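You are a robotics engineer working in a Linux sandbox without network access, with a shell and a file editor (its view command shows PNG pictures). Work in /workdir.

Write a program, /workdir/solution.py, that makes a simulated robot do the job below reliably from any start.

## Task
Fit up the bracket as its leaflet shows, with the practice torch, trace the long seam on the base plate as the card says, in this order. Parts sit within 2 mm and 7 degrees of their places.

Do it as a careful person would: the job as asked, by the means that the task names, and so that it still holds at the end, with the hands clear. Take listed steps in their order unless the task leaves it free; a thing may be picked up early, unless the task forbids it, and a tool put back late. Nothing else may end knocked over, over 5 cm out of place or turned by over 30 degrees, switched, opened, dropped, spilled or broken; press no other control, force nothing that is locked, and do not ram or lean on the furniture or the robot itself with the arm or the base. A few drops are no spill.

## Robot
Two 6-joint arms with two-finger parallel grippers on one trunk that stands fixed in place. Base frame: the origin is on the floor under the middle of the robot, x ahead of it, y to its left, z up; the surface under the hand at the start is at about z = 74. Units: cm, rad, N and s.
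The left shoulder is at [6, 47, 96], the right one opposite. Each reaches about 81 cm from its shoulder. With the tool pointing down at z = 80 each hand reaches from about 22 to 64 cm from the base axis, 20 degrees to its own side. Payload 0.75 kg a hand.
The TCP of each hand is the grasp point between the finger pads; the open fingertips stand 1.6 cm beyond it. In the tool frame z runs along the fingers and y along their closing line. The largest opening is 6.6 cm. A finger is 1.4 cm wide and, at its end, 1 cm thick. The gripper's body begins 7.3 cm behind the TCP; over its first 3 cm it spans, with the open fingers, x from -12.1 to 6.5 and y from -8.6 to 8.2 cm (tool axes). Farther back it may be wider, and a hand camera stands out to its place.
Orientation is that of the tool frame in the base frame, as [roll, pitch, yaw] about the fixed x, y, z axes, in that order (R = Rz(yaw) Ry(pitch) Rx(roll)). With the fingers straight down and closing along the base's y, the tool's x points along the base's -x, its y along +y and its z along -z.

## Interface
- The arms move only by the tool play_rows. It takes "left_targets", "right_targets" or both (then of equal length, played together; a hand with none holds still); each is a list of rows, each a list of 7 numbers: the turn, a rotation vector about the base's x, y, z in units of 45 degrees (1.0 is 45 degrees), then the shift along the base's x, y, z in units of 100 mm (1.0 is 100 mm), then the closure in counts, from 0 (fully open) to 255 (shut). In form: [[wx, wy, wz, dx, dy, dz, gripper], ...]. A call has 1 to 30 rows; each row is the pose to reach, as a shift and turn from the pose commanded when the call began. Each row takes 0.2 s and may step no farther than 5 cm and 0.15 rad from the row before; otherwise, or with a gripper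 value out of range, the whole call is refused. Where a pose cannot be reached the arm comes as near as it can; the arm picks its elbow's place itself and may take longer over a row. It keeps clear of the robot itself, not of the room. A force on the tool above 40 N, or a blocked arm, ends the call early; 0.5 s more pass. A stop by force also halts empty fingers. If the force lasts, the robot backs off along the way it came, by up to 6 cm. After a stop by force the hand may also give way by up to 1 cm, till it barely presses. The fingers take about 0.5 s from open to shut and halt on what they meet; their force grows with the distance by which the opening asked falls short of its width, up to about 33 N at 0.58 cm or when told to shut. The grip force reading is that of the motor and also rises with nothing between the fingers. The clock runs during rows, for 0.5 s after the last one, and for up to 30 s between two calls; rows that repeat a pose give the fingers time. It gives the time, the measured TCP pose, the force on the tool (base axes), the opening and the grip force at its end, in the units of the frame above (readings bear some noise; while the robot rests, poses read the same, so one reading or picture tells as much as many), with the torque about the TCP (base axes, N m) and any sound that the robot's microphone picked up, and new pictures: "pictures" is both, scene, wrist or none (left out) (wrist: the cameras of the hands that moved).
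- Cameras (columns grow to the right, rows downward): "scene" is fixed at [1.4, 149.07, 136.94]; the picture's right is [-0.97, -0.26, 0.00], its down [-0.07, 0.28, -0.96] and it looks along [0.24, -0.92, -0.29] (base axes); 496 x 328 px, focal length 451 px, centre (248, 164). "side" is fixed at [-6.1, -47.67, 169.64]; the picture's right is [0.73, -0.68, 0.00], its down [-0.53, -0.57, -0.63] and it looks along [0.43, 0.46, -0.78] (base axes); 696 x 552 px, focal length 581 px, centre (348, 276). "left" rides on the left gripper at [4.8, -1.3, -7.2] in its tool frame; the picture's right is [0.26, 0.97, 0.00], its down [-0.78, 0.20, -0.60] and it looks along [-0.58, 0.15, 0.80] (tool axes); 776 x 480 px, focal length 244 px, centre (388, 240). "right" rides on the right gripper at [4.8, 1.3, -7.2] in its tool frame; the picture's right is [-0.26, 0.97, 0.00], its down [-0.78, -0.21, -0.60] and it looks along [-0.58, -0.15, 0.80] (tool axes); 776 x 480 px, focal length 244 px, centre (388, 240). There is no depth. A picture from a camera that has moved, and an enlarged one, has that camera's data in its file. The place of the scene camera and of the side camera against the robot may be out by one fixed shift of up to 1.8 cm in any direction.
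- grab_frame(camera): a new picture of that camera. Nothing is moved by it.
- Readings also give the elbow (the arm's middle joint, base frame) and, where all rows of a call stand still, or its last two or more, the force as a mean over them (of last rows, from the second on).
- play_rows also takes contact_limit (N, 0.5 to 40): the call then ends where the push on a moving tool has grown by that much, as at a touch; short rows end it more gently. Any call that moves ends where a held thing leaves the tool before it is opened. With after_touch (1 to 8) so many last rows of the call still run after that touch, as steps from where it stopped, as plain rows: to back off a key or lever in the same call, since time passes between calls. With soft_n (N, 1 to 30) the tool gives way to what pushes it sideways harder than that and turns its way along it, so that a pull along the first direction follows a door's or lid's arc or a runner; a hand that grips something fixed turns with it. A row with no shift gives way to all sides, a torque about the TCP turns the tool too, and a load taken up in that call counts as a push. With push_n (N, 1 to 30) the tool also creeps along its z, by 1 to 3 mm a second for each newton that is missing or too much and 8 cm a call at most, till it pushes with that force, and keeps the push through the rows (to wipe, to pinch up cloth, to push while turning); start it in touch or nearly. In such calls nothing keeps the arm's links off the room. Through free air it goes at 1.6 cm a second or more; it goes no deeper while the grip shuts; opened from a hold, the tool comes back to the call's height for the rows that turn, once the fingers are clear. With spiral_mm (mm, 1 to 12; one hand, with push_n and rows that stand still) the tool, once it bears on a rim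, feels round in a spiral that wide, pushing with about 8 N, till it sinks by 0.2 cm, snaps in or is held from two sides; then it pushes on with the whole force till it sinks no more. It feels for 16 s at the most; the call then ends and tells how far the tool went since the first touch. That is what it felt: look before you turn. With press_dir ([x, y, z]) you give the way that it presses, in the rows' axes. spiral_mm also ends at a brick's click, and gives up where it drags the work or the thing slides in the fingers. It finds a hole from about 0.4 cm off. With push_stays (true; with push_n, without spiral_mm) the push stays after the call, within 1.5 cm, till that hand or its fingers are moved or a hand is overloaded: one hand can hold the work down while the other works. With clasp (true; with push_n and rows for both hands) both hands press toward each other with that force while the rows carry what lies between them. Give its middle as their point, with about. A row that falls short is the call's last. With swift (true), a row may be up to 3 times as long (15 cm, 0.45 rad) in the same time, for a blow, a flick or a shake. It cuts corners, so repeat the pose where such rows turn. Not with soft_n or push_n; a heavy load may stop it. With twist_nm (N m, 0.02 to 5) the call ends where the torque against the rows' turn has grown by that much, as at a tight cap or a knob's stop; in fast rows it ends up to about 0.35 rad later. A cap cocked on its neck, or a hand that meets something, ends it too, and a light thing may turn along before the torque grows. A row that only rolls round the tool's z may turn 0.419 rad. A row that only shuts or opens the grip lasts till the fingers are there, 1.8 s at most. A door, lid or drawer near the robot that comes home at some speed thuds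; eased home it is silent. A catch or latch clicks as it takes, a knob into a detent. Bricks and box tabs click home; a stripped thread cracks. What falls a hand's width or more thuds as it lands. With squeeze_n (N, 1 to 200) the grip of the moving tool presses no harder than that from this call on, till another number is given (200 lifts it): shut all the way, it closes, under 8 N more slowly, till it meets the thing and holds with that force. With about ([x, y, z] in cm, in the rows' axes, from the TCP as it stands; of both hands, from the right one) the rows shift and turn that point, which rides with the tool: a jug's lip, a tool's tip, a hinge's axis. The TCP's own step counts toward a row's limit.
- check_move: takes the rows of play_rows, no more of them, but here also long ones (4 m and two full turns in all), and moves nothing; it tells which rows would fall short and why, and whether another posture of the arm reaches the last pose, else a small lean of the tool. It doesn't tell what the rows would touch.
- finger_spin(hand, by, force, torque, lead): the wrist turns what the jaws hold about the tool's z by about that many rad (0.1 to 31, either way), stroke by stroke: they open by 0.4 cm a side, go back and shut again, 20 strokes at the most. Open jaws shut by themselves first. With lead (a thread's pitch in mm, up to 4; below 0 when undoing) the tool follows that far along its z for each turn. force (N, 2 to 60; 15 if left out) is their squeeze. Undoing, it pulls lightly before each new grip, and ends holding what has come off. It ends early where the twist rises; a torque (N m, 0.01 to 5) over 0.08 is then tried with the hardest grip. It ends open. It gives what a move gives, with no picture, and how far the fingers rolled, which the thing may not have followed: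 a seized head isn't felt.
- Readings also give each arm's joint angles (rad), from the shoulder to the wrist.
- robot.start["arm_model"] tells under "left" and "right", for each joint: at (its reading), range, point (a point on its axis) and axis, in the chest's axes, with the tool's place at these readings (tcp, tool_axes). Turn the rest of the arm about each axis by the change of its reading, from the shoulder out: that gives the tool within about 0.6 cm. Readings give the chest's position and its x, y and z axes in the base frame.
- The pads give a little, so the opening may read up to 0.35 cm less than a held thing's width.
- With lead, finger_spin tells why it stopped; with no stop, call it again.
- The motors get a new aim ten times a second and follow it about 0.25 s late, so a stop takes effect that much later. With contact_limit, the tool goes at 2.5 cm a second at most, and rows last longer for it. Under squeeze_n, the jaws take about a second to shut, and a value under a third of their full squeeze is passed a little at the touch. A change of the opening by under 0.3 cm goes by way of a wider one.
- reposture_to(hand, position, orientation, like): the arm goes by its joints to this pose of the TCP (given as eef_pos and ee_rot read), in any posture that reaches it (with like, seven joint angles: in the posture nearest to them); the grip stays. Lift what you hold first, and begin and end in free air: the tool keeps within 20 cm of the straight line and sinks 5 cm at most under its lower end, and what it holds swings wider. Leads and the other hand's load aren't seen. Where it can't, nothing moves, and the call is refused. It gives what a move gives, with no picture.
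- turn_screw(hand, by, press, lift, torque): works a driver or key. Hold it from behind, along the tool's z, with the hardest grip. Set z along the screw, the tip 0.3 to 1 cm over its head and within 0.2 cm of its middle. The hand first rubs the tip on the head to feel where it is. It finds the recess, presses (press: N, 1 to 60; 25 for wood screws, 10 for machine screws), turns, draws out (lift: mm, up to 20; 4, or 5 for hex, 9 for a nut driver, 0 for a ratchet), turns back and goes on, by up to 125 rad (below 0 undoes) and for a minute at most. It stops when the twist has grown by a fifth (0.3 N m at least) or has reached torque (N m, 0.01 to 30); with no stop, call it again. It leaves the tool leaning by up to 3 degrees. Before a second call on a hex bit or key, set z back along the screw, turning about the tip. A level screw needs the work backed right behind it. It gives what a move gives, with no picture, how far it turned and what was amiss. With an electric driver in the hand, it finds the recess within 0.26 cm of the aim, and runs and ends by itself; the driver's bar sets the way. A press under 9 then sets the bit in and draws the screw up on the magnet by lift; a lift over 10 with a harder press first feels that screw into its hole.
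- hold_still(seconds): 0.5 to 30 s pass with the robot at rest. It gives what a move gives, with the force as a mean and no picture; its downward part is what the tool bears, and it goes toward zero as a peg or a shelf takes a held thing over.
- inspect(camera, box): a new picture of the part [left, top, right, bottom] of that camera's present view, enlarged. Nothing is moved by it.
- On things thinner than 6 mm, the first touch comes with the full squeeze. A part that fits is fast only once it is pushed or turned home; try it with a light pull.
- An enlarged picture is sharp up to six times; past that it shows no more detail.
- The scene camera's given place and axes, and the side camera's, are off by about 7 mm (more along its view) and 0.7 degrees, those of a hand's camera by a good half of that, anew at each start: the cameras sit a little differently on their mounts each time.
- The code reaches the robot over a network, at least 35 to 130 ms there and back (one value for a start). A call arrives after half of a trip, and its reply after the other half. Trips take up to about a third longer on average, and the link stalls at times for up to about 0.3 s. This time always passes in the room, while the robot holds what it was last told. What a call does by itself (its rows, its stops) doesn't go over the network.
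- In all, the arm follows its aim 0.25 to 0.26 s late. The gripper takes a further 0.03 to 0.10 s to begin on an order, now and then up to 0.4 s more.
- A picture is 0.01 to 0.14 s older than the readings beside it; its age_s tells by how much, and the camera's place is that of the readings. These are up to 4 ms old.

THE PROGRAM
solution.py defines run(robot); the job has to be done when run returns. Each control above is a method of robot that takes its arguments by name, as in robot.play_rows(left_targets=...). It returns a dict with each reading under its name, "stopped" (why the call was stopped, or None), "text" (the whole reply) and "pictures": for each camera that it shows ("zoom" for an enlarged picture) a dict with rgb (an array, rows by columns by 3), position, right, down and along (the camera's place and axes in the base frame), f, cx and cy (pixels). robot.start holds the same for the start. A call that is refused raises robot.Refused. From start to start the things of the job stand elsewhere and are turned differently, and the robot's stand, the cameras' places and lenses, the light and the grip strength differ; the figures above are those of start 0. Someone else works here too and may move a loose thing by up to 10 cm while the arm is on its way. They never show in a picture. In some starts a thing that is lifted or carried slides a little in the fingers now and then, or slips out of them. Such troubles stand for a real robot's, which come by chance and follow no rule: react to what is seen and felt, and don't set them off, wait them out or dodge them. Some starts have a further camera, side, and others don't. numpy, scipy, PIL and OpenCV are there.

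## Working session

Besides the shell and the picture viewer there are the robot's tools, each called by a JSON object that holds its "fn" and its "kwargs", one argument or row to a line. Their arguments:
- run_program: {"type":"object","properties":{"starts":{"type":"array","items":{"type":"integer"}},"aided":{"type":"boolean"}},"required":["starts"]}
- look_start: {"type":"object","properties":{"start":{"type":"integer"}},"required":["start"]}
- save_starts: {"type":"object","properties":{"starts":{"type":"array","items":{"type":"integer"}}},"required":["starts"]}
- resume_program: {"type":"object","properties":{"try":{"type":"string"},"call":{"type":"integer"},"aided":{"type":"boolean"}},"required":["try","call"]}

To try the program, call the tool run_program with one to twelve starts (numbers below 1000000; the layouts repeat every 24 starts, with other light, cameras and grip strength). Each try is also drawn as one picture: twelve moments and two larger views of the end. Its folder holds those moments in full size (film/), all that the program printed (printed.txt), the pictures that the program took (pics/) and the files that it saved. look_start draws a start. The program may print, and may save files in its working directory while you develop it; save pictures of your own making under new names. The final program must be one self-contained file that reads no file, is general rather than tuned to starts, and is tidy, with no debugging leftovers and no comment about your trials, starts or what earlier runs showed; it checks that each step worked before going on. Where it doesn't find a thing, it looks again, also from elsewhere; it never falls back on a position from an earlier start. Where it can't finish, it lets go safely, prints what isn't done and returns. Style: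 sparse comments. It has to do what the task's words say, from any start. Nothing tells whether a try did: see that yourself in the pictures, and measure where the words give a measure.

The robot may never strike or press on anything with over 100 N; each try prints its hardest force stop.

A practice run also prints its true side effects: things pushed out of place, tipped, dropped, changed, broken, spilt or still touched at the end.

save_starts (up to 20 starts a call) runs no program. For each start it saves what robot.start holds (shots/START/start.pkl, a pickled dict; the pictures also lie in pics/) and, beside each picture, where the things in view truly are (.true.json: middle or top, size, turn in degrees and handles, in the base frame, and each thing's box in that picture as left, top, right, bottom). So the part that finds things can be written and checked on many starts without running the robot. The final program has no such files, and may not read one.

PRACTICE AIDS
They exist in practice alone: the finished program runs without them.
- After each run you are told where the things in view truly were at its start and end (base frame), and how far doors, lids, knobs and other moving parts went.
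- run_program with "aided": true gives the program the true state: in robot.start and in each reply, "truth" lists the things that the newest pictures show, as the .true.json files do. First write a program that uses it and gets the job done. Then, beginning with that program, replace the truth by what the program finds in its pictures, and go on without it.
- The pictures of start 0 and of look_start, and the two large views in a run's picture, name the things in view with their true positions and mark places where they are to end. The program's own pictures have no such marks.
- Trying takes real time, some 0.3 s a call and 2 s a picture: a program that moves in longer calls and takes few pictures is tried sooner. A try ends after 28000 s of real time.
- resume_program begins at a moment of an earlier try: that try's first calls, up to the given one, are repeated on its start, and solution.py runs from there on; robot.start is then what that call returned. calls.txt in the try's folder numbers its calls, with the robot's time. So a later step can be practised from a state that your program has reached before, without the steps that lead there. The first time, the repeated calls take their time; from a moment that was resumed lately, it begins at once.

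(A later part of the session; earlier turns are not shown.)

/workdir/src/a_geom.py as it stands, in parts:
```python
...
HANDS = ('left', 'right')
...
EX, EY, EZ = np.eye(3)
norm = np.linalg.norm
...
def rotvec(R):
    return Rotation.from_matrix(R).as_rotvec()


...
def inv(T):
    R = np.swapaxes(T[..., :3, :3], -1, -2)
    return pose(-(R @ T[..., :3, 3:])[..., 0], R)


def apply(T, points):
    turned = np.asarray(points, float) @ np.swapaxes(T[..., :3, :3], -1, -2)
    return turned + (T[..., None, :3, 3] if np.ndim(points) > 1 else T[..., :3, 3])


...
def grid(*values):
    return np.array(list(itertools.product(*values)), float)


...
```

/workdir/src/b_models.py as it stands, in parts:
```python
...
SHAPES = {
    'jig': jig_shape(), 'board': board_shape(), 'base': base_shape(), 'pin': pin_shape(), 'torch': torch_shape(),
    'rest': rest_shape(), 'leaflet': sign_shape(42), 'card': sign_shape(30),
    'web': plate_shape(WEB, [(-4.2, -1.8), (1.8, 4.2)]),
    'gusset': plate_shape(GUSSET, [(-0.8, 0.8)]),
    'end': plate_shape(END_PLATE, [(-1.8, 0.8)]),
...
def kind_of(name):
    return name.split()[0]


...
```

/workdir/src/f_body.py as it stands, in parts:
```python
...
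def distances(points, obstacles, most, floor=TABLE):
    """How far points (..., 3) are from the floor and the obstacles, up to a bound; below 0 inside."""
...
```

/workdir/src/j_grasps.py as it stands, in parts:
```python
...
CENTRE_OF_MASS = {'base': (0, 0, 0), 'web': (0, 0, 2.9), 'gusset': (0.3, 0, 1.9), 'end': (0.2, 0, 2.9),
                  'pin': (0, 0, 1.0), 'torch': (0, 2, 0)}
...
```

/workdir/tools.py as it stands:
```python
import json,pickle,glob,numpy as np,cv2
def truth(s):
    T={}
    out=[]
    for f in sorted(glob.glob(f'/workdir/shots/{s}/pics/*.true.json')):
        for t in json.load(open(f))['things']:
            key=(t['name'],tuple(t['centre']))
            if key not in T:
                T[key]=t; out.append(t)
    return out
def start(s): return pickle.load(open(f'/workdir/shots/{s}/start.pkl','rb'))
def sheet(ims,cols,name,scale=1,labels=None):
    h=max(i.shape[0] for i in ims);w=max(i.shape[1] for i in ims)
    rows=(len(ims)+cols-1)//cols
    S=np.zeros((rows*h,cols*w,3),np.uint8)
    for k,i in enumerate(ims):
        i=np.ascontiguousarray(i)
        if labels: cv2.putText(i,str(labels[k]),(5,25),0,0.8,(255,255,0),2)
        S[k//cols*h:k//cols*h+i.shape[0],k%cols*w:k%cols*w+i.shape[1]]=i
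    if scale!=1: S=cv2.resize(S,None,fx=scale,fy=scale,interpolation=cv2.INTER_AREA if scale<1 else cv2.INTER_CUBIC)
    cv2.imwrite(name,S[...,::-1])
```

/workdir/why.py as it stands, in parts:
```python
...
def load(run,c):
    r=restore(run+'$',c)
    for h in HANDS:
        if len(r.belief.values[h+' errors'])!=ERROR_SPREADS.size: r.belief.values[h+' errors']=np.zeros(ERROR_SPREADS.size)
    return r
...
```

View /tmp/a.png

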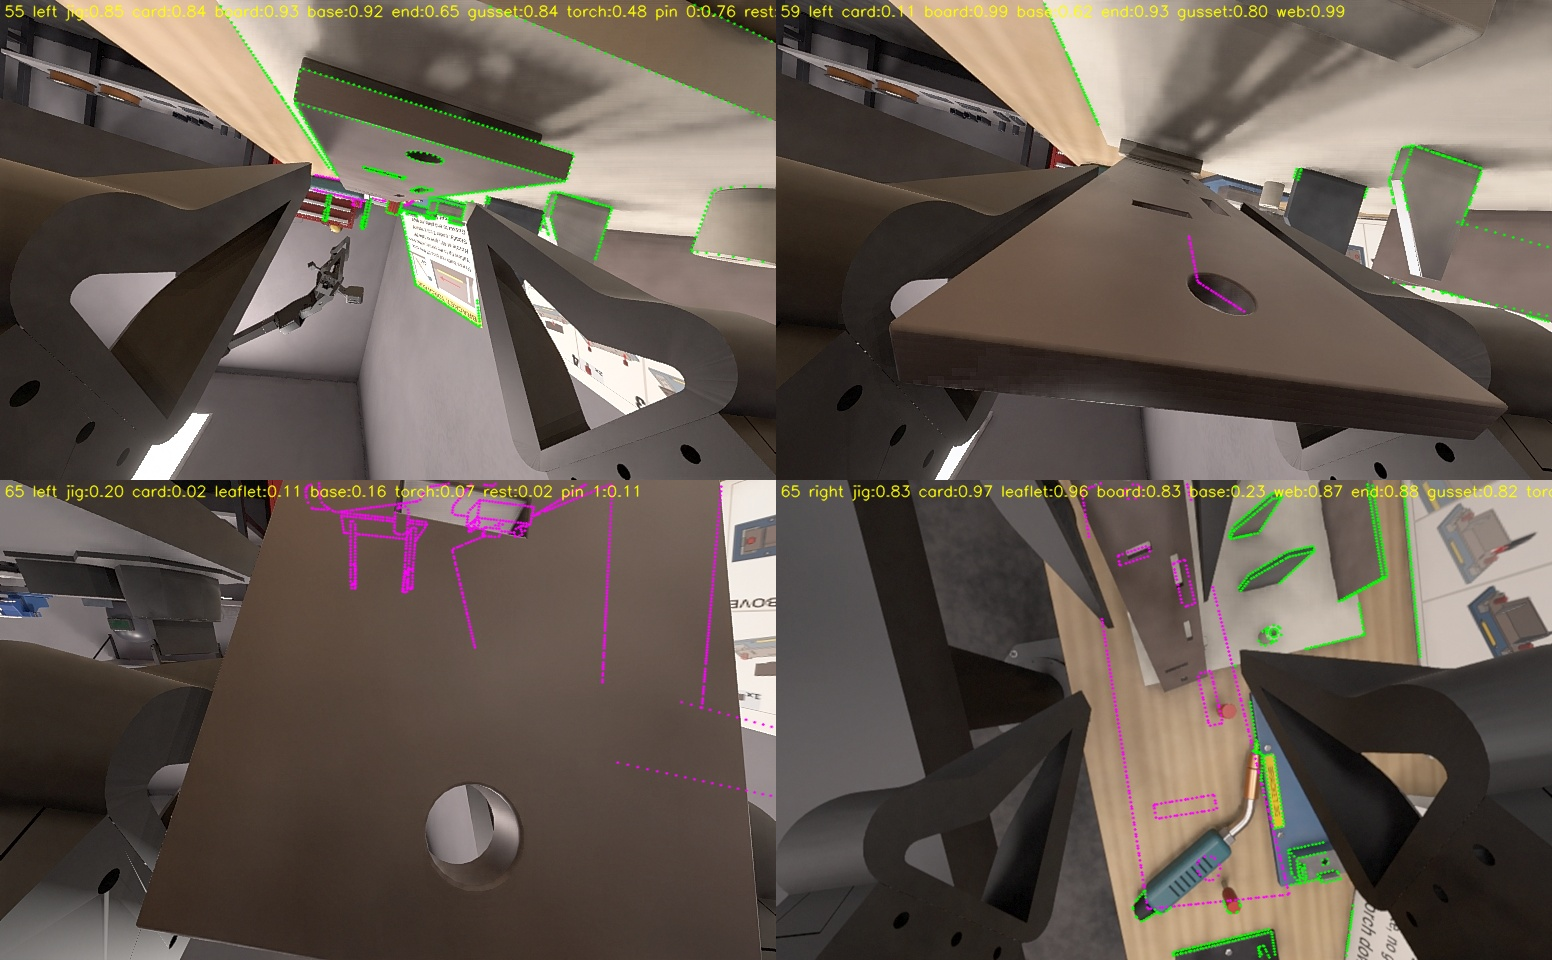

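```bash
cd /workdir && cat slips.py; cat dv.py | head -80; cat src/y_dev.py
```

```text
from dv import *
import sys,re
for d in sorted(sum((glob.glob(f'runs/{a}*') for a in sys.argv[1:]),[])):
    if not os.path.exists(d+'/log.pkl'): continue
    L=pickle.load(open(d+'/log.pkl','rb'))
    for i,(n,kw,r) in enumerate(L):
        if r.get('stopped') and 'left the tool' in r['stopped']:
            h='left' if '(left' in r['stopped'] else 'right';row=int(r['stopped'].split('row ')[1].split()[0])
            rows=np.array(kw[h+'_targets']);prev=[x[2] for x in L[:i] if 'clock' in x[2] and h+'_width' in x[2]]
            g=max(k for k,x in enumerate(prev) if x[h+'_grasp_force']<5)
            st=np.diff(np.vstack([np.zeros(7),rows]),axis=0)[:row]
            print(d[5:],i,h,'row',row,'of',len(rows),'since grip',round(r['clock']-prev[g+1]['clock'],1),'w',prev[-1][h+'_width'],'->',r[h+'_width'],'F',prev[-1][h+'_grasp_force'],'->',r[h+'_grasp_force'],'pos',prev[-1][h+'_eef_pos'],'->',r[h+'_eef_pos'],'grip at',prev[g+1][h+'_eef_pos'])
            print('    cm/row',(norm(st[:,3:6],axis=1)*10).round(1),'rad',(norm(st[:,:3],axis=1)*.785).round(2))
import glob,os
from tools import *
np.set_printoptions(precision=2,suppress=True,linewidth=170)
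def source(upto='z'): return ''.join(open(f).read() for f in sorted(glob.glob('/workdir/src/[a-w]_*.py')) if os.path.basename(f)[0]<=upto)
for _f in sorted(glob.glob('/workdir/src/[a-w]_*.py')): exec(compile(open(_f).read(),_f,'exec'))
def draw(picture,items,blockers=[],im=None):
    im=picture.rgb.copy() if im is None else im
    for shape,T,col in items:
        m=edges_in_view(picture,shape,T,[b for b in blockers if b[1] is not T],1500)
        for u in picture.pixels(apply(T,m[:,:3])): cv2.circle(im,tuple(int(round(a*16)) for a in u),10,col,-1,cv2.LINE_AA,4)
    return im
def readT(r,h): return pose(r[h+'_eef_pos'],Rotation.from_euler('xyz',r[h+'_ee_rot']).as_matrix())
def readq(r,h): return joints_for(h,readT(r,h))
class Fake: pass
def restore(run,call,cls=None):
    d=glob.glob(f'/workdir/runs/{run}*'.replace('$*',''))[0];L=pickle.load(open(d+'/log.pkl','rb'));S=pickle.load(open(d+'/states.pkl','rb'))
    f=Fake();f.start=dict(L[0][2]);f.start['pictures']={k:{**v,'rgb':cv2.imdecode(v['rgb'],1)} for k,v in f.start['pictures'].items()}
    r=(cls or globals().get('Job') or Hands)(f);s=S[max(k for k in S if k<=call)]
    r.belief.__dict__.update(s['belief']);r.belief.P=r.belief.P.astype(float);r.things=s['things']
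    for h in HANDS: r.arms[h].__dict__.update(s['arms'][h])
    r.__dict__.update(s.get('rest',{}));r.placed={n:Seat(*v) for n,v in r.placed.items()}
    r.log=L
    return r
def logged_picture(r,call):
    n,kw,rep=r.log[call];v=list(rep['pictures'].values())[0]
    return Picture(kw['camera'],{**v,'rgb':cv2.imdecode(v['rgb'],1)})


# ================================================================ DEV ONLY
import pickle, time, traceback, sys
np.set_printoptions(precision=2, suppress=True, linewidth=200)


class Recorder:
    def __init__(self, robot):
        self.robot, self.start, self.Refused, self.log = robot, robot.start, robot.Refused, [('start', {}, self.slim(robot.start))]
        self.truth = robot.start.get('truth')
        self.last = robot.start

    def slim(self, r):
        r = dict(r)
        r['pictures'] = {k: {**v, 'rgb': cv2.imencode('.jpg', v['rgb'], [cv2.IMWRITE_JPEG_QUALITY, 97, cv2.IMWRITE_JPEG_SAMPLING_FACTOR, cv2.IMWRITE_JPEG_SAMPLING_FACTOR_444])[1]} for k, v in (r.get('pictures') or {}).items()}
        return r

    def __getattr__(self, name):
        def call(**kw):
            r = getattr(self.robot, name)(**kw)
            self.log.append((name, kw, self.slim(r)))
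            if r.get('truth'): self.truth = r['truth']
            if 'clock' in r and 'left_eef_pos' in r: self.last = r
            for k in r.get('text', '').split('\n'):
                if any(w in k for w in ('click', 'thud', 'sound', 'hear', 'crack')): note('SOUND', k)
            if r.get('stopped'): note('STOP', r['stopped'][:150])
            return r
        return call


REC = None
TRACE = []
def note(*a):
    TRACE.append(' '.join([f'[{len(REC.log) - 1 if REC else 0}]'] + [str(x) for x in a]))


def overlay(rig, picture, names, found):
    im = picture.rgb.copy()
    im = (255 * (im / 255) ** 0.7).astype('u1')
    screens = rig.screens(picture.camera)
    for n in names:
        shape = FINGERS[int(n.split()[-1])][0] if 'finger' in n else shape_of(n)
        T = rig.where(n, picture.camera + ' camera')
        m = edges_in_view(picture, shape, T, [b for k, b in screens if k != n], 400)
        col = (0, 255, 0) if found.get(n, 0) >= 0.5 else (255, 0, 255)
        for u in picture.pixels(apply(T, m[:, :3])): cv2.circle(im, tuple(int(round(a * 16)) for a in u), 12, col, -1, cv2.LINE_AA, 4)
    cv2.putText(im, f'{len(REC.log) - 1} {picture.camera} ' + ' '.join(f'{k}:{v:.2f}' for k, v in found.items()), (4, 16), 0, 0.5, (255, 255, 0), 1, cv2.LINE_AA)
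    cv2.imwrite(f'o{len(REC.log) - 1:04d}_{picture.camera}.jpg', im[..., ::-1])


_observe = Eyes.observe
def observe(self, picture, names, *a, **k):
    before = {n: self.where(n, picture.camera + ' camera') for n in names}
    found = _observe(self, picture, names, *a, **k)
    if sys._getframe(2).f_code.co_name == 'hunt': return found
    note('see', picture.camera, f'x{picture.f / self.lenses[picture.camera].f:.1f}', ' '.join(
        f"{n}:{v:.2f}/{gap(before[n], self.where(n, picture.camera + ' camera'))[0]:.2f}" for n, v in found.items()))
    overlay(self, picture, names, found)
    return found
Eyes.observe = observe


def harness(robot, body):
    global REC
    REC = Recorder(robot)
    t = time.process_time()
    try:
        body(REC)
    except Exception:
        note(traceback.format_exc()); print(traceback.format_exc()[-150:])
    note('cpu', round(time.process_time() - t))
    open('trace.txt', 'w').write('\n'.join(TRACE) + '\n')
    pickle.dump(REC.log, open('log.pkl', 'wb'))
    pickle.dump(STATES, open('states.pkl', 'wb'))


JIGS = [(51,-17),(55,-20),(53,-9),(46,-3),(51,-22),(53,-16),(51.5,-19.2),(52,-13),(50,-16),(57,-17),(51.9,-19),(49,-19),(54,-21),(51,-19),(57,-4),(50,-9),(57,-24),(47,-15),(56,6),(52,-13),(58,-21),(47,-18),(51.5,-19),(52,-20)]


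def traced(cls, name, describe):
    inner = getattr(cls, name)
    def outer(self, *a, **k):
        t = time.process_time()
        result = inner(self, *a, **k)
        note(name, describe(self, result, *a, **k), f'({time.process_time() - t:.1f}s)' if time.process_time() - t > 1 else '')
        return result
    setattr(cls, name, outer)


def tilt_of(T): return round(np.degrees(np.arccos(-T[2, 2])))
traced(Planner, 'plan', lambda s, r, n, *a: f'{n} {r[1]:.1f} {r[0].action} {r[0].hand} w{r[0].grasp.width:.1f} c{r[0].grasp.cost:.1f} z{r[0].grasp.pose[:3, 2]} p{r[0].grasp.pose[:3, 3]}')
traced(Rig, 'travel', lambda s, r, h, q: f'{h} {s.where(h)[:3, 3]} tilt {tilt_of(s.where(h))} q{q}')
traced(Eyes, 'hunt', lambda s, r, f, st, p, n, *b: f'{f} {n} {r and np.array(r)} {s.belief.local[f][:3, 2]}')
traced(Rig, 'settle', lambda s, r, h, *a, **k: f'{h} left {r:.3f}')
traced(Rig, 'grip', lambda s, r, h, o, **k: f'{h} {o:.1f} -> {r} F{s.arms[h].force}')
traced(Rig, 'slide', lambda s, r, h, T, *a, **k: f'{h} miss {s.where(h)[:3, 3] - T[:3, 3]} F{s.arms[h].force} ')
traced(Hands, 'watch', lambda s, r, h, p, *a, **k: f"{h} dist {norm(s.where(h + ' camera')[:3, 3] - p.mean(0)):.0f}")


_play = Rig.play
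def play(self, hand, path, *a, **k):
    q, b = self.arms[hand].q, self.arms[hand].bias
    r = _play(self, hand, path, *a, **k)
    if 0: note('  play', hand, 'want', ((path[-1] - q) * 1e3).round(1), 'got', ((self.arms[hand].q - q) * 1e3).round(1), 'bias', (b * 1e3).round(1))
    return r
Rig.play = play
def resumed(robot, run, call):
    import glob
    d = glob.glob(f'/workdir/runs/{run}')[0]; L = pickle.load(open(d + '/log.pkl', 'rb')); S = pickle.load(open(d + '/states.pkl', 'rb'))
    robot.start = dict(L[0][2]); robot.start['pictures'] = {k: {**v, 'rgb': cv2.imdecode(v['rgb'], 1)} for k, v in robot.start['pictures'].items()}
    robot.log[:] = L[:call + 1]
    r = Job(robot); s = S[call]
    r.belief.__dict__.update(s['belief']); r.belief.P = r.belief.P.astype(float); r.things = s['things']
    for h in HANDS: r.arms[h].__dict__.update(s['arms'][h])
    r.__dict__.update(s.get('rest', {}))
    r.placed = {n: Seat(*v) for n, v in r.placed.items()}
    return r


STATES = {}
_take = Rig.take_readings
def snapshot(rig):
    import copy
    STATES[len(REC.log) - 1] = copy.deepcopy(dict(belief={**rig.belief.__dict__, 'P': rig.belief.P.astype('f4')}, arms={h: a.__dict__ for h, a in rig.arms.items()}, things=rig.things, rest={k: {n: tuple(s) for n, s in v.items()} if k == 'placed' else v for k, v in rig.__dict__.items() if k not in ('robot', 'belief', 'arms', 'where', 'lenses', 'things', 'rng')}))
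def snapped(cls, name):
    inner = getattr(cls, name)
    def outer(self, *a, **k):
        snapshot(self)
        return inner(self, *a, **k)
    setattr(cls, name, outer)
snapped(Planner, 'plan'); snapped(Rig, 'route'); snapped(Eyes, 'observe')
```

```bash
cd /workdir && grep -h "plan base" runs/03[0-3]*/trace.txt | grep -v finish | awk '{$1="";print}' | sed 's/(.*s)//' | sort | uniq -c | sort -k1,1nr | head -70; du -sh runs; df -h . | tail -1
```

```text
      3  plan base 4.8 pass right w5.8 c2.4 z[-0.71 0. -0.71] p[2.58 0. 0.46] 
      3  plan base 5.4 pass right w5.8 c2.4 z[-0.71 0. -0.71] p[2.58 0. 0.46] 
      3  plan base 8.0 pick left w5.8 c1.8 z[ 0.71 0. -0.71] p[-1.7 0. 0.43] 
      2  plan base 5.6 pass right w5.8 c2.4 z[-0.71 0. -0.71] p[2.58 0. 0.46] 
      2  plan base 7.1 pick left w5.8 c1.8 z[ 0.71 0. -0.71] p[-1.7 0. 0.43] 
      2  plan base 7.2 pick left w5.8 c1.8 z[ 0.71 0. -0.71] p[-1.7 0. 0.43] 
      1  plan base 10.4 pick left w5.8 c3.5 z[ 0.71 0. -0.71] p[-2.97 0. 0.85] 
      1  plan base 10.6 pass left w5.8 c2.7 z[-0.87 0. 0.5 ] p[ 2.87 0. -0.62] 
      1  plan base 10.6 pick left w5.8 c2.8 z[ 0.71 0. -0.71] p[-2.09 0. 0.82] 
      1  plan base 10.8 pass left w0.6 c3.9 z[-0.87 -0.5 0. ] p[4.54 2.62 0. ] 
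      1  plan base 13.7 pick right w5.8 c2.4 z[0.26 0. 0.97] p[-0.32 0. -1.19] 
      1  plan base 13.9 pick left w5.8 c3.9 z[ 0.5 0. -0.87] p[-0.93 0. 1.62] 
      1  plan base 14.2 pick left w5.8 c3.0 z[ 0.5 0. -0.87] p[-0.75 0. 1.29] 
      1  plan base 15.8 pick right w5.8 c3.3 z[ 0.26 0. -0.97] p[-0.44 0. 1.66] 
      1  plan base 15.9 pick right w5.8 c4.0 z[ 0.26 0. -0.97] p[-1.36 0. 1.61] 
      1  plan base 16.2 pick left w5.8 c3.6 z[0. 0. 1.] p[-0.9 0. -1.48] 
      1  plan base 2.8 pick right w5.8 c1.8 z[-0.71 0. -0.71] p[0.81 0. 0.81] 
      1  plan base 3.9 pass right w5.8 c1.8 z[-0.71 0. -0.71] p[1.7 0. 0.43] 
      1  plan base 4.0 pick right w5.8 c2.4 z[-0.26 0. -0.97] p[0.32 0. 1.19] 
      1  plan base 4.1 pick right w5.8 c2.4 z[-0.26 0. -0.97] p[0.32 0. 1.19]
      1  plan base 4.6 pass right w5.8 c1.0 z[-0.71 0. -0.71] p[0.42 0. 0.42] 
      1  plan base 4.6 pass right w5.8 c2.4 z[-0.71 0. -0.71] p[2.58 0. 0.46] 
      1  plan base 4.7 pass right w5.8 c1.0 z[-0.71 0. -0.71] p[0.42 0. 0.42] 
      1  plan base 4.7 pass right w5.8 c2.4 z[-0.71 0. -0.71] p[2.58 0. 0.46] 
      1  plan base 4.8 pass right w5.8 c1.6 z[-0.26 0. -0.97] p[0.15 0. 0.57] 
      1  plan base 5.0 pass right w5.8 c2.4 z[-0.71 0. -0.71] p[2.58 0. 0.46] 
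      1  plan base 5.1 pick left w5.8 c1.8 z[ 0.71 0. -0.71] p[-0.81 0. 0.81]
      1  plan base 5.1 pick right w5.8 c2.9 z[-0. 0. -1.] p[0. 0. 1.48] 
      1  plan base 5.5 pick right w5.8 c3.2 z[-0.26 0. -0.97] p[0.43 0. 1.61] 
      1  plan base 5.7 pass right w5.8 c1.8 z[-0.71 0. -0.71] p[1.7 0. 0.43] 
      1  plan base 5.8 pass right w5.8 c2.3 z[-0.5 0. -0.87] p[-0.63 0. 0.7 ] 
      1  plan base 5.8 pass right w5.8 c2.4 z[-0.71 0. -0.71] p[2.58 0. 0.46] 
      1  plan base 6.2 pass right w5.8 c2.4 z[-0.71 0. -0.71] p[2.58 0. 0.46] 
      1  plan base 6.9 pass right w5.8 c1.9 z[-0.5 0. -0.87] p[1.18 0. 0.24] 
      1  plan base 6.9 pick left w5.8 c1.8 z[ 0.71 0. -0.71] p[-1.7 0. 0.43] 
      1  plan base 7.0 pick left w5.8 c2.8 z[ 0.71 0. -0.71] p[-2.09 0. 0.82] 
      1  plan base 7.6 pick left w5.8 c1.8 z[ 0.71 0. -0.71] p[-1.7 0. 0.43] 
      1  plan base 7.8 pick right w5.8 c3.4 z[-0.87 0. -0.5 ] p[4.07 0. 0.62] 
      1  plan base 7.9 pass right w5.8 c2.4 z[-0.71 0. -0.71] p[2.58 0. 0.46] 
      1  plan base 7.9 pick left w5.8 c2.3 z[ 0.5 0. -0.87] p[-1.45 0. 0.71] 
      1  plan base 8.0 pass right w5.8 c2.4 z[-0.71 0. -0.71] p[2.58 0. 0.46] 
      1  plan base 8.2 pick left w5.8 c3.4 z[ 0.87 0. -0.5 ] p[-4.07 0. 0.62] 
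      1  plan base 8.6 pick left w5.8 c2.7 z[ 0.87 0. -0.5 ] p[-2.87 0. 0.62] 
      1  plan base 8.8 pick left w5.8 c2.3 z[ 0.5 0. -0.87] p[-1.45 0. 0.71] 
      1  plan base 9.1 pass right w5.8 c2.4 z[-0.71 0. -0.71] p[2.58 0. 0.46] 
      1  plan base 9.2 pass left w5.8 c1.8 z[ 0.71 0. -0.71] p[-1.7 0. 0.43] 
      1  plan base 9.6 pick right w5.8 c2.9 z[-0. 0. -1.] p[0. 0. 1.48] 
5.4G	runs
/dev/vda        252G  7.0G   75G   9% /
```

```bash
cd /workdir && cat > piv.py <<'E'
from dv import *
import sys
kinds=sys.argv[1].split(',')
for d in sorted(sum((glob.glob(f'runs/{a}*') for a in sys.argv[2:]),[])):
    S=pickle.load(open(d+'/states.pkl','rb'))
    for name in kinds:
        cur=None;segs=[]
        for c in sorted(S):
            b=S[c]['belief'];p=b['parent'].get(name)
            if p in HANDS and name in S[c]['things']:
                if cur is None or cur[0]!=p: cur=[p,[]];segs.append(cur)
                cur[1].append((c,b['local'][name],b['local'][p],S[c]['arms'][p]['width']))
            else: cur=None
        for p,v in segs:
            T0=v[0][1];G=inv(T0);w=v[0][3]
            pts=grid(np.arange(-.65,.7,.1),[0],np.arange(-3,1.6,.1));ins=distances(apply(G,pts)+0,[(SHAPES[kind_of(name)],np.eye(4))],1,-99)<=0.001
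            if not ins.any(): continue
            pts=pts[ins];m=pts.mean(0);lever=norm(pts-m,axis=1).mean();com=apply(T0,CENTRE_OF_MASS[kind_of(name)])
            tq=[abs(np.cross(H[:3,:3]@(com-m),-EZ)@H[:3,1]) for c,T,H,_ in v]
            pv=[rotvec(T[:3,:3]@T0[:3,:3].T)[1] for c,T,H,_ in v];sl=[norm(apply(T@G,m)-m) for c,T,H,_ in v]
            print(d[5:],name,p,v[0][0],v[-1][0],f'w{w:.1f} n{len(pts)} lever {lever:.2f} arm {max(tq):.2f} ratio {max(tq)/lever:.1f} pivot {np.degrees(max(pv,key=abs)):.0f} slide {max(sl):.2f}')
E
python3 piv.py base 030 031 032 033 | sort -k13,13n | cut -c1-130
```

```text
032_start15 base right 64 89 w5.8 n84 lever 0.40 arm 0.00 ratio 0.0 pivot -0 slide 0.03
032_start5 base right 194 234 w5.8 n87 lever 0.41 arm 0.00 ratio 0.0 pivot 1 slide 0.02
030_start13 base right 62 86 w5.8 n71 lever 0.39 arm 0.04 ratio 0.1 pivot -1 slide 0.04
033_start96 base right 183 202 w5.8 n88 lever 0.42 arm 0.10 ratio 0.2 pivot 180 slide 0.26
032_start19 base right 79 102 w5.8 n88 lever 0.41 arm 0.12 ratio 0.3 pivot 0 slide 0.06
033_start100 base right 101 122 w5.8 n77 lever 0.41 arm 0.11 ratio 0.3 pivot 0 slide 0.02
031_start19 base right 129 143 w5.8 n41 lever 0.34 arm 0.14 ratio 0.4 pivot 0 slide 0.09
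030_start15 base right 57 68 w5.8 n31 lever 0.31 arm 0.20 ratio 0.6 pivot -0 slide 0.02
031_start18 base left 54 73 w5.8 n97 lever 0.48 arm 0.27 ratio 0.6 pivot 0 slide 0.01
032_start14 base left 64 77 w5.8 n75 lever 0.39 arm 0.23 ratio 0.6 pivot -1 slide 0.02
030_start15 base right 96 98 w5.8 n97 lever 0.46 arm 0.55 ratio 1.2 pivot 0 slide 0.00
030_start14 base left 64 76 w5.8 n35 lever 0.26 arm 0.55 ratio 2.1 pivot -0 slide 0.01
030_start15 base left 138 150 w5.8 n56 lever 0.37 arm 0.80 ratio 2.1 pivot -0 slide 0.01
033_start103 base left 72 82 w5.8 n123 lever 0.54 arm 1.21 ratio 2.2 pivot 0 slide 0.01
033_start20 base right 113 132 w5.8 n120 lever 0.53 arm 1.18 ratio 2.2 pivot -1 slide 0.02
030_start2 base left 88 99 w5.8 n111 lever 0.54 arm 1.22 ratio 2.3 pivot -0 slide 0.01
031_start20 base left 168 179 w5.8 n108 lever 0.49 arm 1.14 ratio 2.3 pivot -0 slide 0.02
030_start9 base left 60 69 w5.8 n98 lever 0.46 arm 1.09 ratio 2.4 pivot -0 slide 0.01
031_start17 base left 63 73 w5.8 n109 lever 0.53 arm 1.27 ratio 2.4 pivot -0 slide 0.01
031_start23 base left 62 72 w5.8 n125 lever 0.55 arm 1.33 ratio 2.4 pivot -0 slide 0.01
032_start20 base left 106 115 w5.8 n97 lever 0.45 arm 1.10 ratio 2.4 pivot -0 slide 0.02
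033_start104 base left 94 104 w5.8 n125 lever 0.55 arm 1.30 ratio 2.4 pivot -0 slide 0.01
033_start98 base left 88 99 w5.8 n111 lever 0.54 arm 1.32 ratio 2.4 pivot -3 slide 0.36
032_start21 base right 120 142 w5.8 n118 lever 0.56 arm 1.38 ratio 2.5 pivot 0 slide 0.01
033_start102 base left 58 67 w5.8 n123 lever 0.54 arm 1.32 ratio 2.5 pivot -0 slide 0.01
033_start105 base right 115 137 w5.8 n97 lever 0.46 arm 1.12 ratio 2.5 pivot -0 slide 0.02
033_start106 base left 61 70 w5.8 n122 lever 0.54 arm 1.41 ratio 2.6 pivot -0 slide 0.01
030_start15 base left 77 88 w5.8 n106 lever 0.51 arm 1.38 ratio 2.7 pivot 0 slide 0.01
030_start16 base left 88 99 w5.8 n120 lever 0.54 arm 1.50 ratio 2.8 pivot -0 slide 0.01
033_start105 base left 62 62 w5.8 n105 lever 0.48 arm 1.50 ratio 3.2 pivot 0 slide 0.00
030_start16 base right 108 130 w5.8 n123 lever 0.54 arm 2.04 ratio 3.8 pivot -0 slide 0.02
032_start14 base right 87 110 w5.8 n110 lever 0.53 arm 2.03 ratio 3.8 pivot 1 slide 0.02
030_start2 base right 107 130 w5.8 n123 lever 0.54 arm 2.09 ratio 3.9 pivot 0 slide 0.01
031_start17 base right 83 105 w5.8 n123 lever 0.54 arm 2.12 ratio 3.9 pivot -0 slide 0.04
033_start106 base right 78 100 w5.8 n109 lever 0.53 arm 2.07 ratio 3.9 pivot -0 slide 0.01
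033_start98 base right 108 132 w5.8 n123 lever 0.54 arm 2.09 ratio 3.9 pivot -0 slide 0.01
030_start14 base right 86 105 w5.8 n113 lever 0.55 arm 2.23 ratio 4.0 pivot 0 slide 0.03
030_start15 base right 159 198 w5.8 n123 lever 0.54 arm 2.16 ratio 4.0 pivot 1 slide 0.04
030_start9 base right 78 98 w5.8 n109 lever 0.53 arm 2.10 ratio 4.0 pivot 0 slide 0.02
031_start20 base right 188 212 w5.8 n111 lever 0.54 arm 2.15 ratio 4.0 pivot -0 slide 0.01
031_start23 base right 81 102 w5.8 n123 lever 0.54 arm 2.17 ratio 4.0 pivot -0 slide 0.02
032_start20 base right 125 147 w5.8 n123 lever 0.54 arm 2.16 ratio 4.0 pivot -4 slide 0.24
032_start21 base left 102 111 w5.8 n76 lever 0.39 arm 1.57 ratio 4.0 pivot -13 slide 0.12
033_start103 base right 91 111 w5.8 n121 lever 0.55 arm 2.22 ratio 4.0 pivot -0 slide 0.02
033_start104 base right 112 134 w5.8 n123 lever 0.54 arm 2.17 ratio 4.0 pivot -0 slide 0.01
032_start5 base left 172 184 w0.6 n292 lever 0.77 arm 3.13 ratio 4.1 pivot 0 slide 0.01
033_start102 base right 76 102 w5.8 n111 lever 0.54 arm 2.19 ratio 4.1 pivot -0 slide 0.03
032_start5 base right 148 163 w5.8 n21 lever 0.26 arm 1.20 ratio 4.5 pivot -45 slide 0.34
033_start20 base left 93 102 w5.8 n100 lever 0.50 arm 2.28 ratio 4.6 pivot 9 slide 0.58
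033_start105 base left 95 107 w5.8 n98 lever 0.45 arm 2.40 ratio 5.3 pivot 0 slide 0.05
031_start20 base right 150 159 w5.8 n112 lever 0.56 arm 3.60 ratio 6.4 pivot 3 slide 0.08
033_start97 base left 59 94 w5.8 n117 lever 0.55 arm 3.57 ratio 6.5 pivot -39 slide 0.62
```

```bash
cd /workdir && python3 sm.py 033_start105; grep -n "STEP seam" runs/033_start105/trace.txt | head -2; grep -E "plan torch|shove|TROUBLE" runs/033_start105/trace.txt | head -20; ls runs/033_start105 | grep -v "^o0" ; cat src/n_survey.py
```

```text
start105 |50 base passR STOP !63 Lost('base') |83 base passR |142 pin 0 STOP !157 Lost('pin 0') |174 pin 0 snap |219 pin 0 snap |266 web passR slid |326 gusset passR |387 end passR slid |451 seam !451 Trouble('no way to move the torch') |467 seam !467 Trouble('no way to move the torch') |478 seam !478 Trouble('no way to move the torch') |489 seam !489 Trouble('no way to move the torch') |500 seam !500 Trouble('no way to move the torch') cpu380
546:[451] STEP seam
564:[467] STEP seam
[63] TROUBLE Lost('base')
[157] TROUBLE Lost('pin 0')
[451] plan torch inf finish left w3.0 c3.1 z[0. 1. 0.] p[ 0.   -5.05  0.  ] (3.3s)
[451] TROUBLE Trouble('no way to move the torch')
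[467] plan torch inf finish left w3.0 c3.1 z[0. 1. 0.] p[ 0.   -5.05  0.  ] (2.5s)
[467] TROUBLE Trouble('no way to move the torch')
[478] plan torch inf finish left w3.0 c3.1 z[0. 1. 0.] p[ 0.   -5.05  0.  ] (2.6s)
[478] TROUBLE Trouble('no way to move the torch')
[489] plan torch inf finish left w3.0 c3.1 z[0. 1. 0.] p[ 0.   -5.05  0.  ] (2.3s)
[489] TROUBLE Trouble('no way to move the torch')
[500] plan torch inf finish left w3.0 c3.1 z[0. 1. 0.] p[ 0.   -5.05  0.  ] (2.4s)
[500] TROUBLE Trouble('no way to move the torch')
calls.txt
film
film.png
log.pkl
pics
printed.txt
solution.py
states.pkl
trace.txt


# ---------------------------------------------------------------- finding the things

PARTS = ('torch', 'base', 'web', 'end', 'gusset', 'pin 0', 'pin 1')
GRAIN = {'jig': 1.8, 'board': 2.2, 'rest': 1.3, 'leaflet': 3, 'card': 3, 'torch': 1.6, 'base': 1.3, 'web': 1.2,
         'gusset': 0.7, 'end': 0.8, 'pin': 0.7}
# Where each hand's camera goes, and the point that it looks at.
LOOKOUTS = [{'left': ([17, 12, 119], [44, -2, 74]), 'right': ([17, -20, 119], [43, -14, 74])},
            {'left': ([20, 26, 116], [46, 22, 74]), 'right': ([24, -8, 116], [48, 8, 74])},
            {'left': ([20, 4, 116], [60, -20, 78]), 'right': ([20, -36, 116], [52, -38, 78])},
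            {'left': ([42, 34, 116], [52, 12, 74]), 'right': ([40, -44, 116], [48, -24, 74])},
            {'left': ([32, 10, 112], [58, 8, 74]), 'right': ([16, -24, 110], [34, -12, 74])}]


class Survey(Hands):
    def go_to_lookout(self, hand, eye, target):
        along = unit(np.subtract(target, eye))
        camera = pose(eye, tool_axes(along, np.cross(along, np.cross(EZ, along)))) @ spun(EX, rad(-27))
        if not self.held(hand) and self.arms[hand].width < MOST_OPEN - 0.5:
            self.shape_hand(hand, MOST_OPEN)
        self.reach(hand, camera @ self.where(hand, hand + ' camera'))

    def clues(self, picture):
        """What a picture shows besides the robot and the things that are known."""
        eye = self.where(picture.camera + ' camera')
        columns, rows = (np.arange(2, size, 5) for size in picture.size)
        rays = picture.rays(grid(rows, columns)[:, ::-1])
        points = rays * ((eye[2, 3] - TABLE - 4.5) / np.maximum(-rays @ eye[2, :3], 0.05))[:, None]
        free, unexplained = np.ones(len(points), bool), np.ones(picture.size[::-1], 'u1')
        for name, (shape, T, margin) in self.screens(picture.camera):
            free[free] = ~hidden(points[free], shape, T, margin)
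            if name in self.things:
                for u, v in picture.pixels(apply(T, edges_in_view(picture, shape, T, [], 1500)[:, :3])):
                    cv2.circle(unexplained, (round(u), round(v)), 2, 0, -1)
        free = cv2.resize(free.reshape(len(rows), -1).astype('f4'), picture.size.tolist())
        return Clues(picture, eye, free, unexplained)

    def relief(self):
        """The height of the table and of the known things on it, for each square cm."""
        heights = np.full((128, 256), TABLE)
        for name in self.things:
            if name not in SIGNS and self.belief.parent[name] not in HANDS:
                points = apply(self.where(name), SKINS[kind_of(name)])
                np.maximum.at(heights, tuple(points[:, :2].round().astype(int).T), points[:, 2])
        return heights

    def scatter(self, kind, low, high, step):
        """Random ways for a thing to lie with its middle over a box, clear of what is known; half of them lie on top of that."""
        loose, rng, corners = kind not in FIXTURES, self.rng, SHAPES[kind].corners
        rests, turn = (RESTS[kind], np.pi) if loose else (np.eye(4)[None], 1.0)
        size = norm(np.ptp(corners, axis=0))
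        count = int(np.clip(np.prod(np.subtract(high, low)[:2]) * len(rests) * turn * size / step ** 3, 20000, 300000))
        steep = rng.choice([0, min(0.4, 3 / size), 0.7 if kind in PLATES else 0], (3000, 1), p=[0.55, 0.3, 0.15])
        turns = spun(EZ, rng.uniform(-turn, turn, 3000) - np.pi / 2) @ pose(R=rot(rng.normal(size=(3000, 3)) * steep * loose))
        turns = turns @ rests[rng.integers(len(rests), size=3000)]
        turns[:, 2, 3] -= apply(turns, corners)[..., 2].min(1)
        places = shifted(turns[rng.integers(3000, size=count)], rng.uniform(low, high, (count, 3)))
        if loose:
            points = apply(places[::2], SKINS[kind][::len(SKINS[kind]) // 12])
            places[::2, 2, 3] += (self.relief()[tuple(points[..., :2].round().astype(int).T)].T - points[..., 2]).max(1)
        middles = apply(places, corners.mean(0))
        twins = [norm(middles - self.outline(name).mean(0), axis=1) > 1.7 for name in self.things if kind_of(name) == kind]
        return places[np.all([distances(middles, self.scenery(), 0, 0) > -0.5] + twins, 0)]

    def start_at(self, name, T, camera):
        """Believe a thing to be about where that camera seems to see it."""
        kind, eye, belief = kind_of(name), camera + ' camera', self.belief
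        seen = inv(self.where(eye)) @ T
        belief.put(name, eye, seen, 0.08, GRAIN[kind] / 2.5)
        belief.loosen(name, 0, [0, 0, 2], pose(R=seen[:3, :3].T @ turn_onto(EZ, unit(seen[:3, 3]))))
        belief.attach(name, None)
        level = (adjoint(pose(-T[:3, 3])) @ belief.frame(name)[1])[[0, 1, 5]]
        belief.measure(level, np.zeros(3), np.array([1e-3, 1e-3, 0.02] if kind in FIXTURES else [0.3, 0.3, 1]))

    def rests(self, name):
        """Whether a thing would lie still there, without cutting into anything."""
        if name in FIXTURES:
            return True
        points = apply(self.where(name), SKINS[kind_of(name)])
        gaps = distances(points, self.scenery(), 1)
        props = (points[gaps < 0.75] - apply(self.where(name), CENTRE_OF_MASS[kind_of(name)])) @ ring([0, 0, 0], EZ, 1, 12).T
        return gaps.min() > -0.45 and props.max(0, initial=-9).min() > -0.9 and distances(points, self.scenery(SIGNS), 1).min() < 0.6

    def adopt(self, name, options, pictures, parent=None):
        """Keep the pose that the pictures bear out best: two of them, or one for a known place on a parent.
        Gives the best share that any picture had."""
        before, best, most = self.belief.saved(), (0, None), None
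        for T in options if pictures else []:
            if parent:
                self.belief.put(name, parent, T, 0.02, 0.1)
            else:
                self.start_at(name, T, pictures[0].camera)
            if parent and name in PLATES:
                shares = self.check_lean(name, pictures)
            else:
                shares = [self.observe(picture, [name]).get(name) for picture in pictures]
            shares = sorted(filter(None, shares), reverse=True)
            note('trial', name, self.where(name)[:3, 3], self.where(name)[2, :3], np.array(shares), self.rests(name))
            most = max(shares[:1] + [most or 0]) if shares else most
            borne = shares[:1] >= [0.62] if parent else shares[1:2] >= [0.5] and shares[0] >= 0.62 and self.rests(name)
            if borne and sum(shares) > best[0]:
                best = sum(shares), self.belief.saved()
            self.belief.restore(before)
        if best[0]:
            self.belief.restore(best[1])
            self.things.append(name)
            self.ground(name)
        return most

    def find(self, name, overviews, cameras):
        """Search the overviews for a thing, then close-ups of the likeliest spots."""
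        kind, lift = kind_of(name), 0 if name in FIXTURES else 1.2
        step, low, high = GRAIN[kind], [22, -66], [92 if name in SIGNS else 72, 52]
        if name in self.last_seen:
            low, high = (np.clip(self.last_seen[name][:2] + way, low, high) for way in (-17, 17))
        places = self.scatter(kind, [*low, TABLE], [*high, TABLE + lift], step)
        places, merits = search([self.clues(picture) for picture in overviews], kind, places, step, self.rng)
        note('search', name, [(T[:2, 3].round().tolist(), round(float(m), 2)) for T, m in zip(places, merits)][:5])
        middle = [SHAPES[kind].corners.mean(0)]
        for T in places[distinct(places, merits - max(0.16, 0.6 * merits[0]), middle, 3, 3)]:
            pictures, options = self.close_ups(cameras, apply(T, SHAPES[kind].corners), 3), [T]
            if lift and pictures:
                spot = np.r_[apply(T, CENTRE_OF_MASS[kind])[:2], TABLE + 1.4]
                near = self.scatter(kind, spot - [1.5, 1.5, 1.4], spot + [1.5, 1.5, 1.4], step / 2)
                options, fine = search([self.clues(picture) for picture in pictures], kind, near, step / 2, self.rng)
                note('fine', fine[:6])
                options = options[fine >= 0.8 * fine[0]][:4]
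            share = self.adopt(name, options, pictures)
            if name in self.things:
                return
            if (share or 0) >= 0.62:
                self.hints.setdefault(name, apply(T, middle)[0])

    def missing_at_home(self, name, cameras):
        """Look where a part was put, or where it belongs on the board. Tells whether it is seen not to be there."""
        if name in self.placed:
            parent, options = self.placed[name].parent, self.placed[name].pose[None]
        elif name in ON_BOARD and name not in self.taken:
            parent, options = 'board', ON_BOARD[name] @ HALF_TURNS[:{'base': 4, 'web': 1}.get(name, 2)]
        else:
            return True
        if parent not in self.things:
            return False
        pictures = self.close_ups(cameras, apply(self.where(parent) @ options[0], shape_of(name).corners), 3)
        share = self.adopt(name, options, pictures, parent)
        return share is not None and name not in self.things

    def look_round(self, doubted, insist):
        """From where the hands are: check the doubted things and search for the missing ones."""
        overviews = [self.picture(camera) for camera in self.lenses if camera != 'scene']
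        for picture in overviews[1::-1]:
            if 'jig' not in self.things:
                self.find('jig', [picture], sorted(self.lenses, key=lambda camera: camera != picture.camera))
        sure = [name for name in self.things if name in FIXTURES]
        overviews = [picture for picture in overviews if max(self.observe(picture, sure).values(), default=0) >= 0.5]
        cameras = [picture.camera for picture in overviews]
        shares = {}
        for name in set(doubted) - set(FIXTURES):
            self.belief.loosen(name, 0.01, 0.06)
        for name in sorted(doubted, key=lambda name: -len(shape_of(name).marks) * shape_of(name).pitch):
            if shares.get(name, 0) < 0.72:
                pictures = self.close_ups(cameras, self.outline(name), 4)
                for picture in pictures:
                    found = {thing: share for thing, share in self.take_in(picture).items() if thing == name or share >= 0.72}
                    shares.update({thing: max(share, shares.get(thing, 0)) for thing, share in found.items()})
                if name in shares and name in PLATES and self.belief.parent[name]:
                    shares[name] = max(self.check_lean(name, pictures), default=0)
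            if name in shares:
                doubted.remove(name)
                if shares[name] < 0.55:
                    self.forget(name)
                else:
                    self.ground(name)
        wanted = [name for name in FIXTURES + PARTS if name not in self.things and cameras]
        for name in [name for name in wanted if name in FIXTURES]:
            self.find(name, overviews, cameras)
        for name in [name for name in wanted if name in PARTS and (self.missing_at_home(name, cameras) or insist)]:
            if name not in self.things:
                self.find(name, overviews, cameras)

    def survey(self):
        """Look over the table, from one place after another, till each thing is found or seen to be still there."""
        doubted = [name for name in self.things if name != 'jig' and self.belief.parent[name] not in HANDS]
        lookouts = itertools.cycle(LOOKOUTS)
        for attempt in range(10):
            if attempt == 6:
                self.last_seen.clear()
            hints = [name for name in self.hints if name in PARTS and name not in self.things]
            if hints and attempt % 2 and (attempt > 4 or set(SIGNS) <= set(self.things)):
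                points = self.hints.pop(hints[0]) + grid((-4, 0, 4), (-4, 0, 4), (1,))
                for hand in HANDS:
                    self.watch(hand, points, floor=TABLE + 8, stay=False)
            else:
                for hand, (eye, target) in next(lookouts).items():
                    self.go_to_lookout(hand, eye, target)
            self.look_round(doubted, attempt > 3)
            missing = [name for name in FIXTURES + PARTS if name not in self.things]
            note('missing', missing, doubted)
            if not (missing + doubted if attempt < 4 else set(missing) & {'jig', *PARTS}):
                return
        raise Trouble('not found: ' + ', '.join(missing))
```

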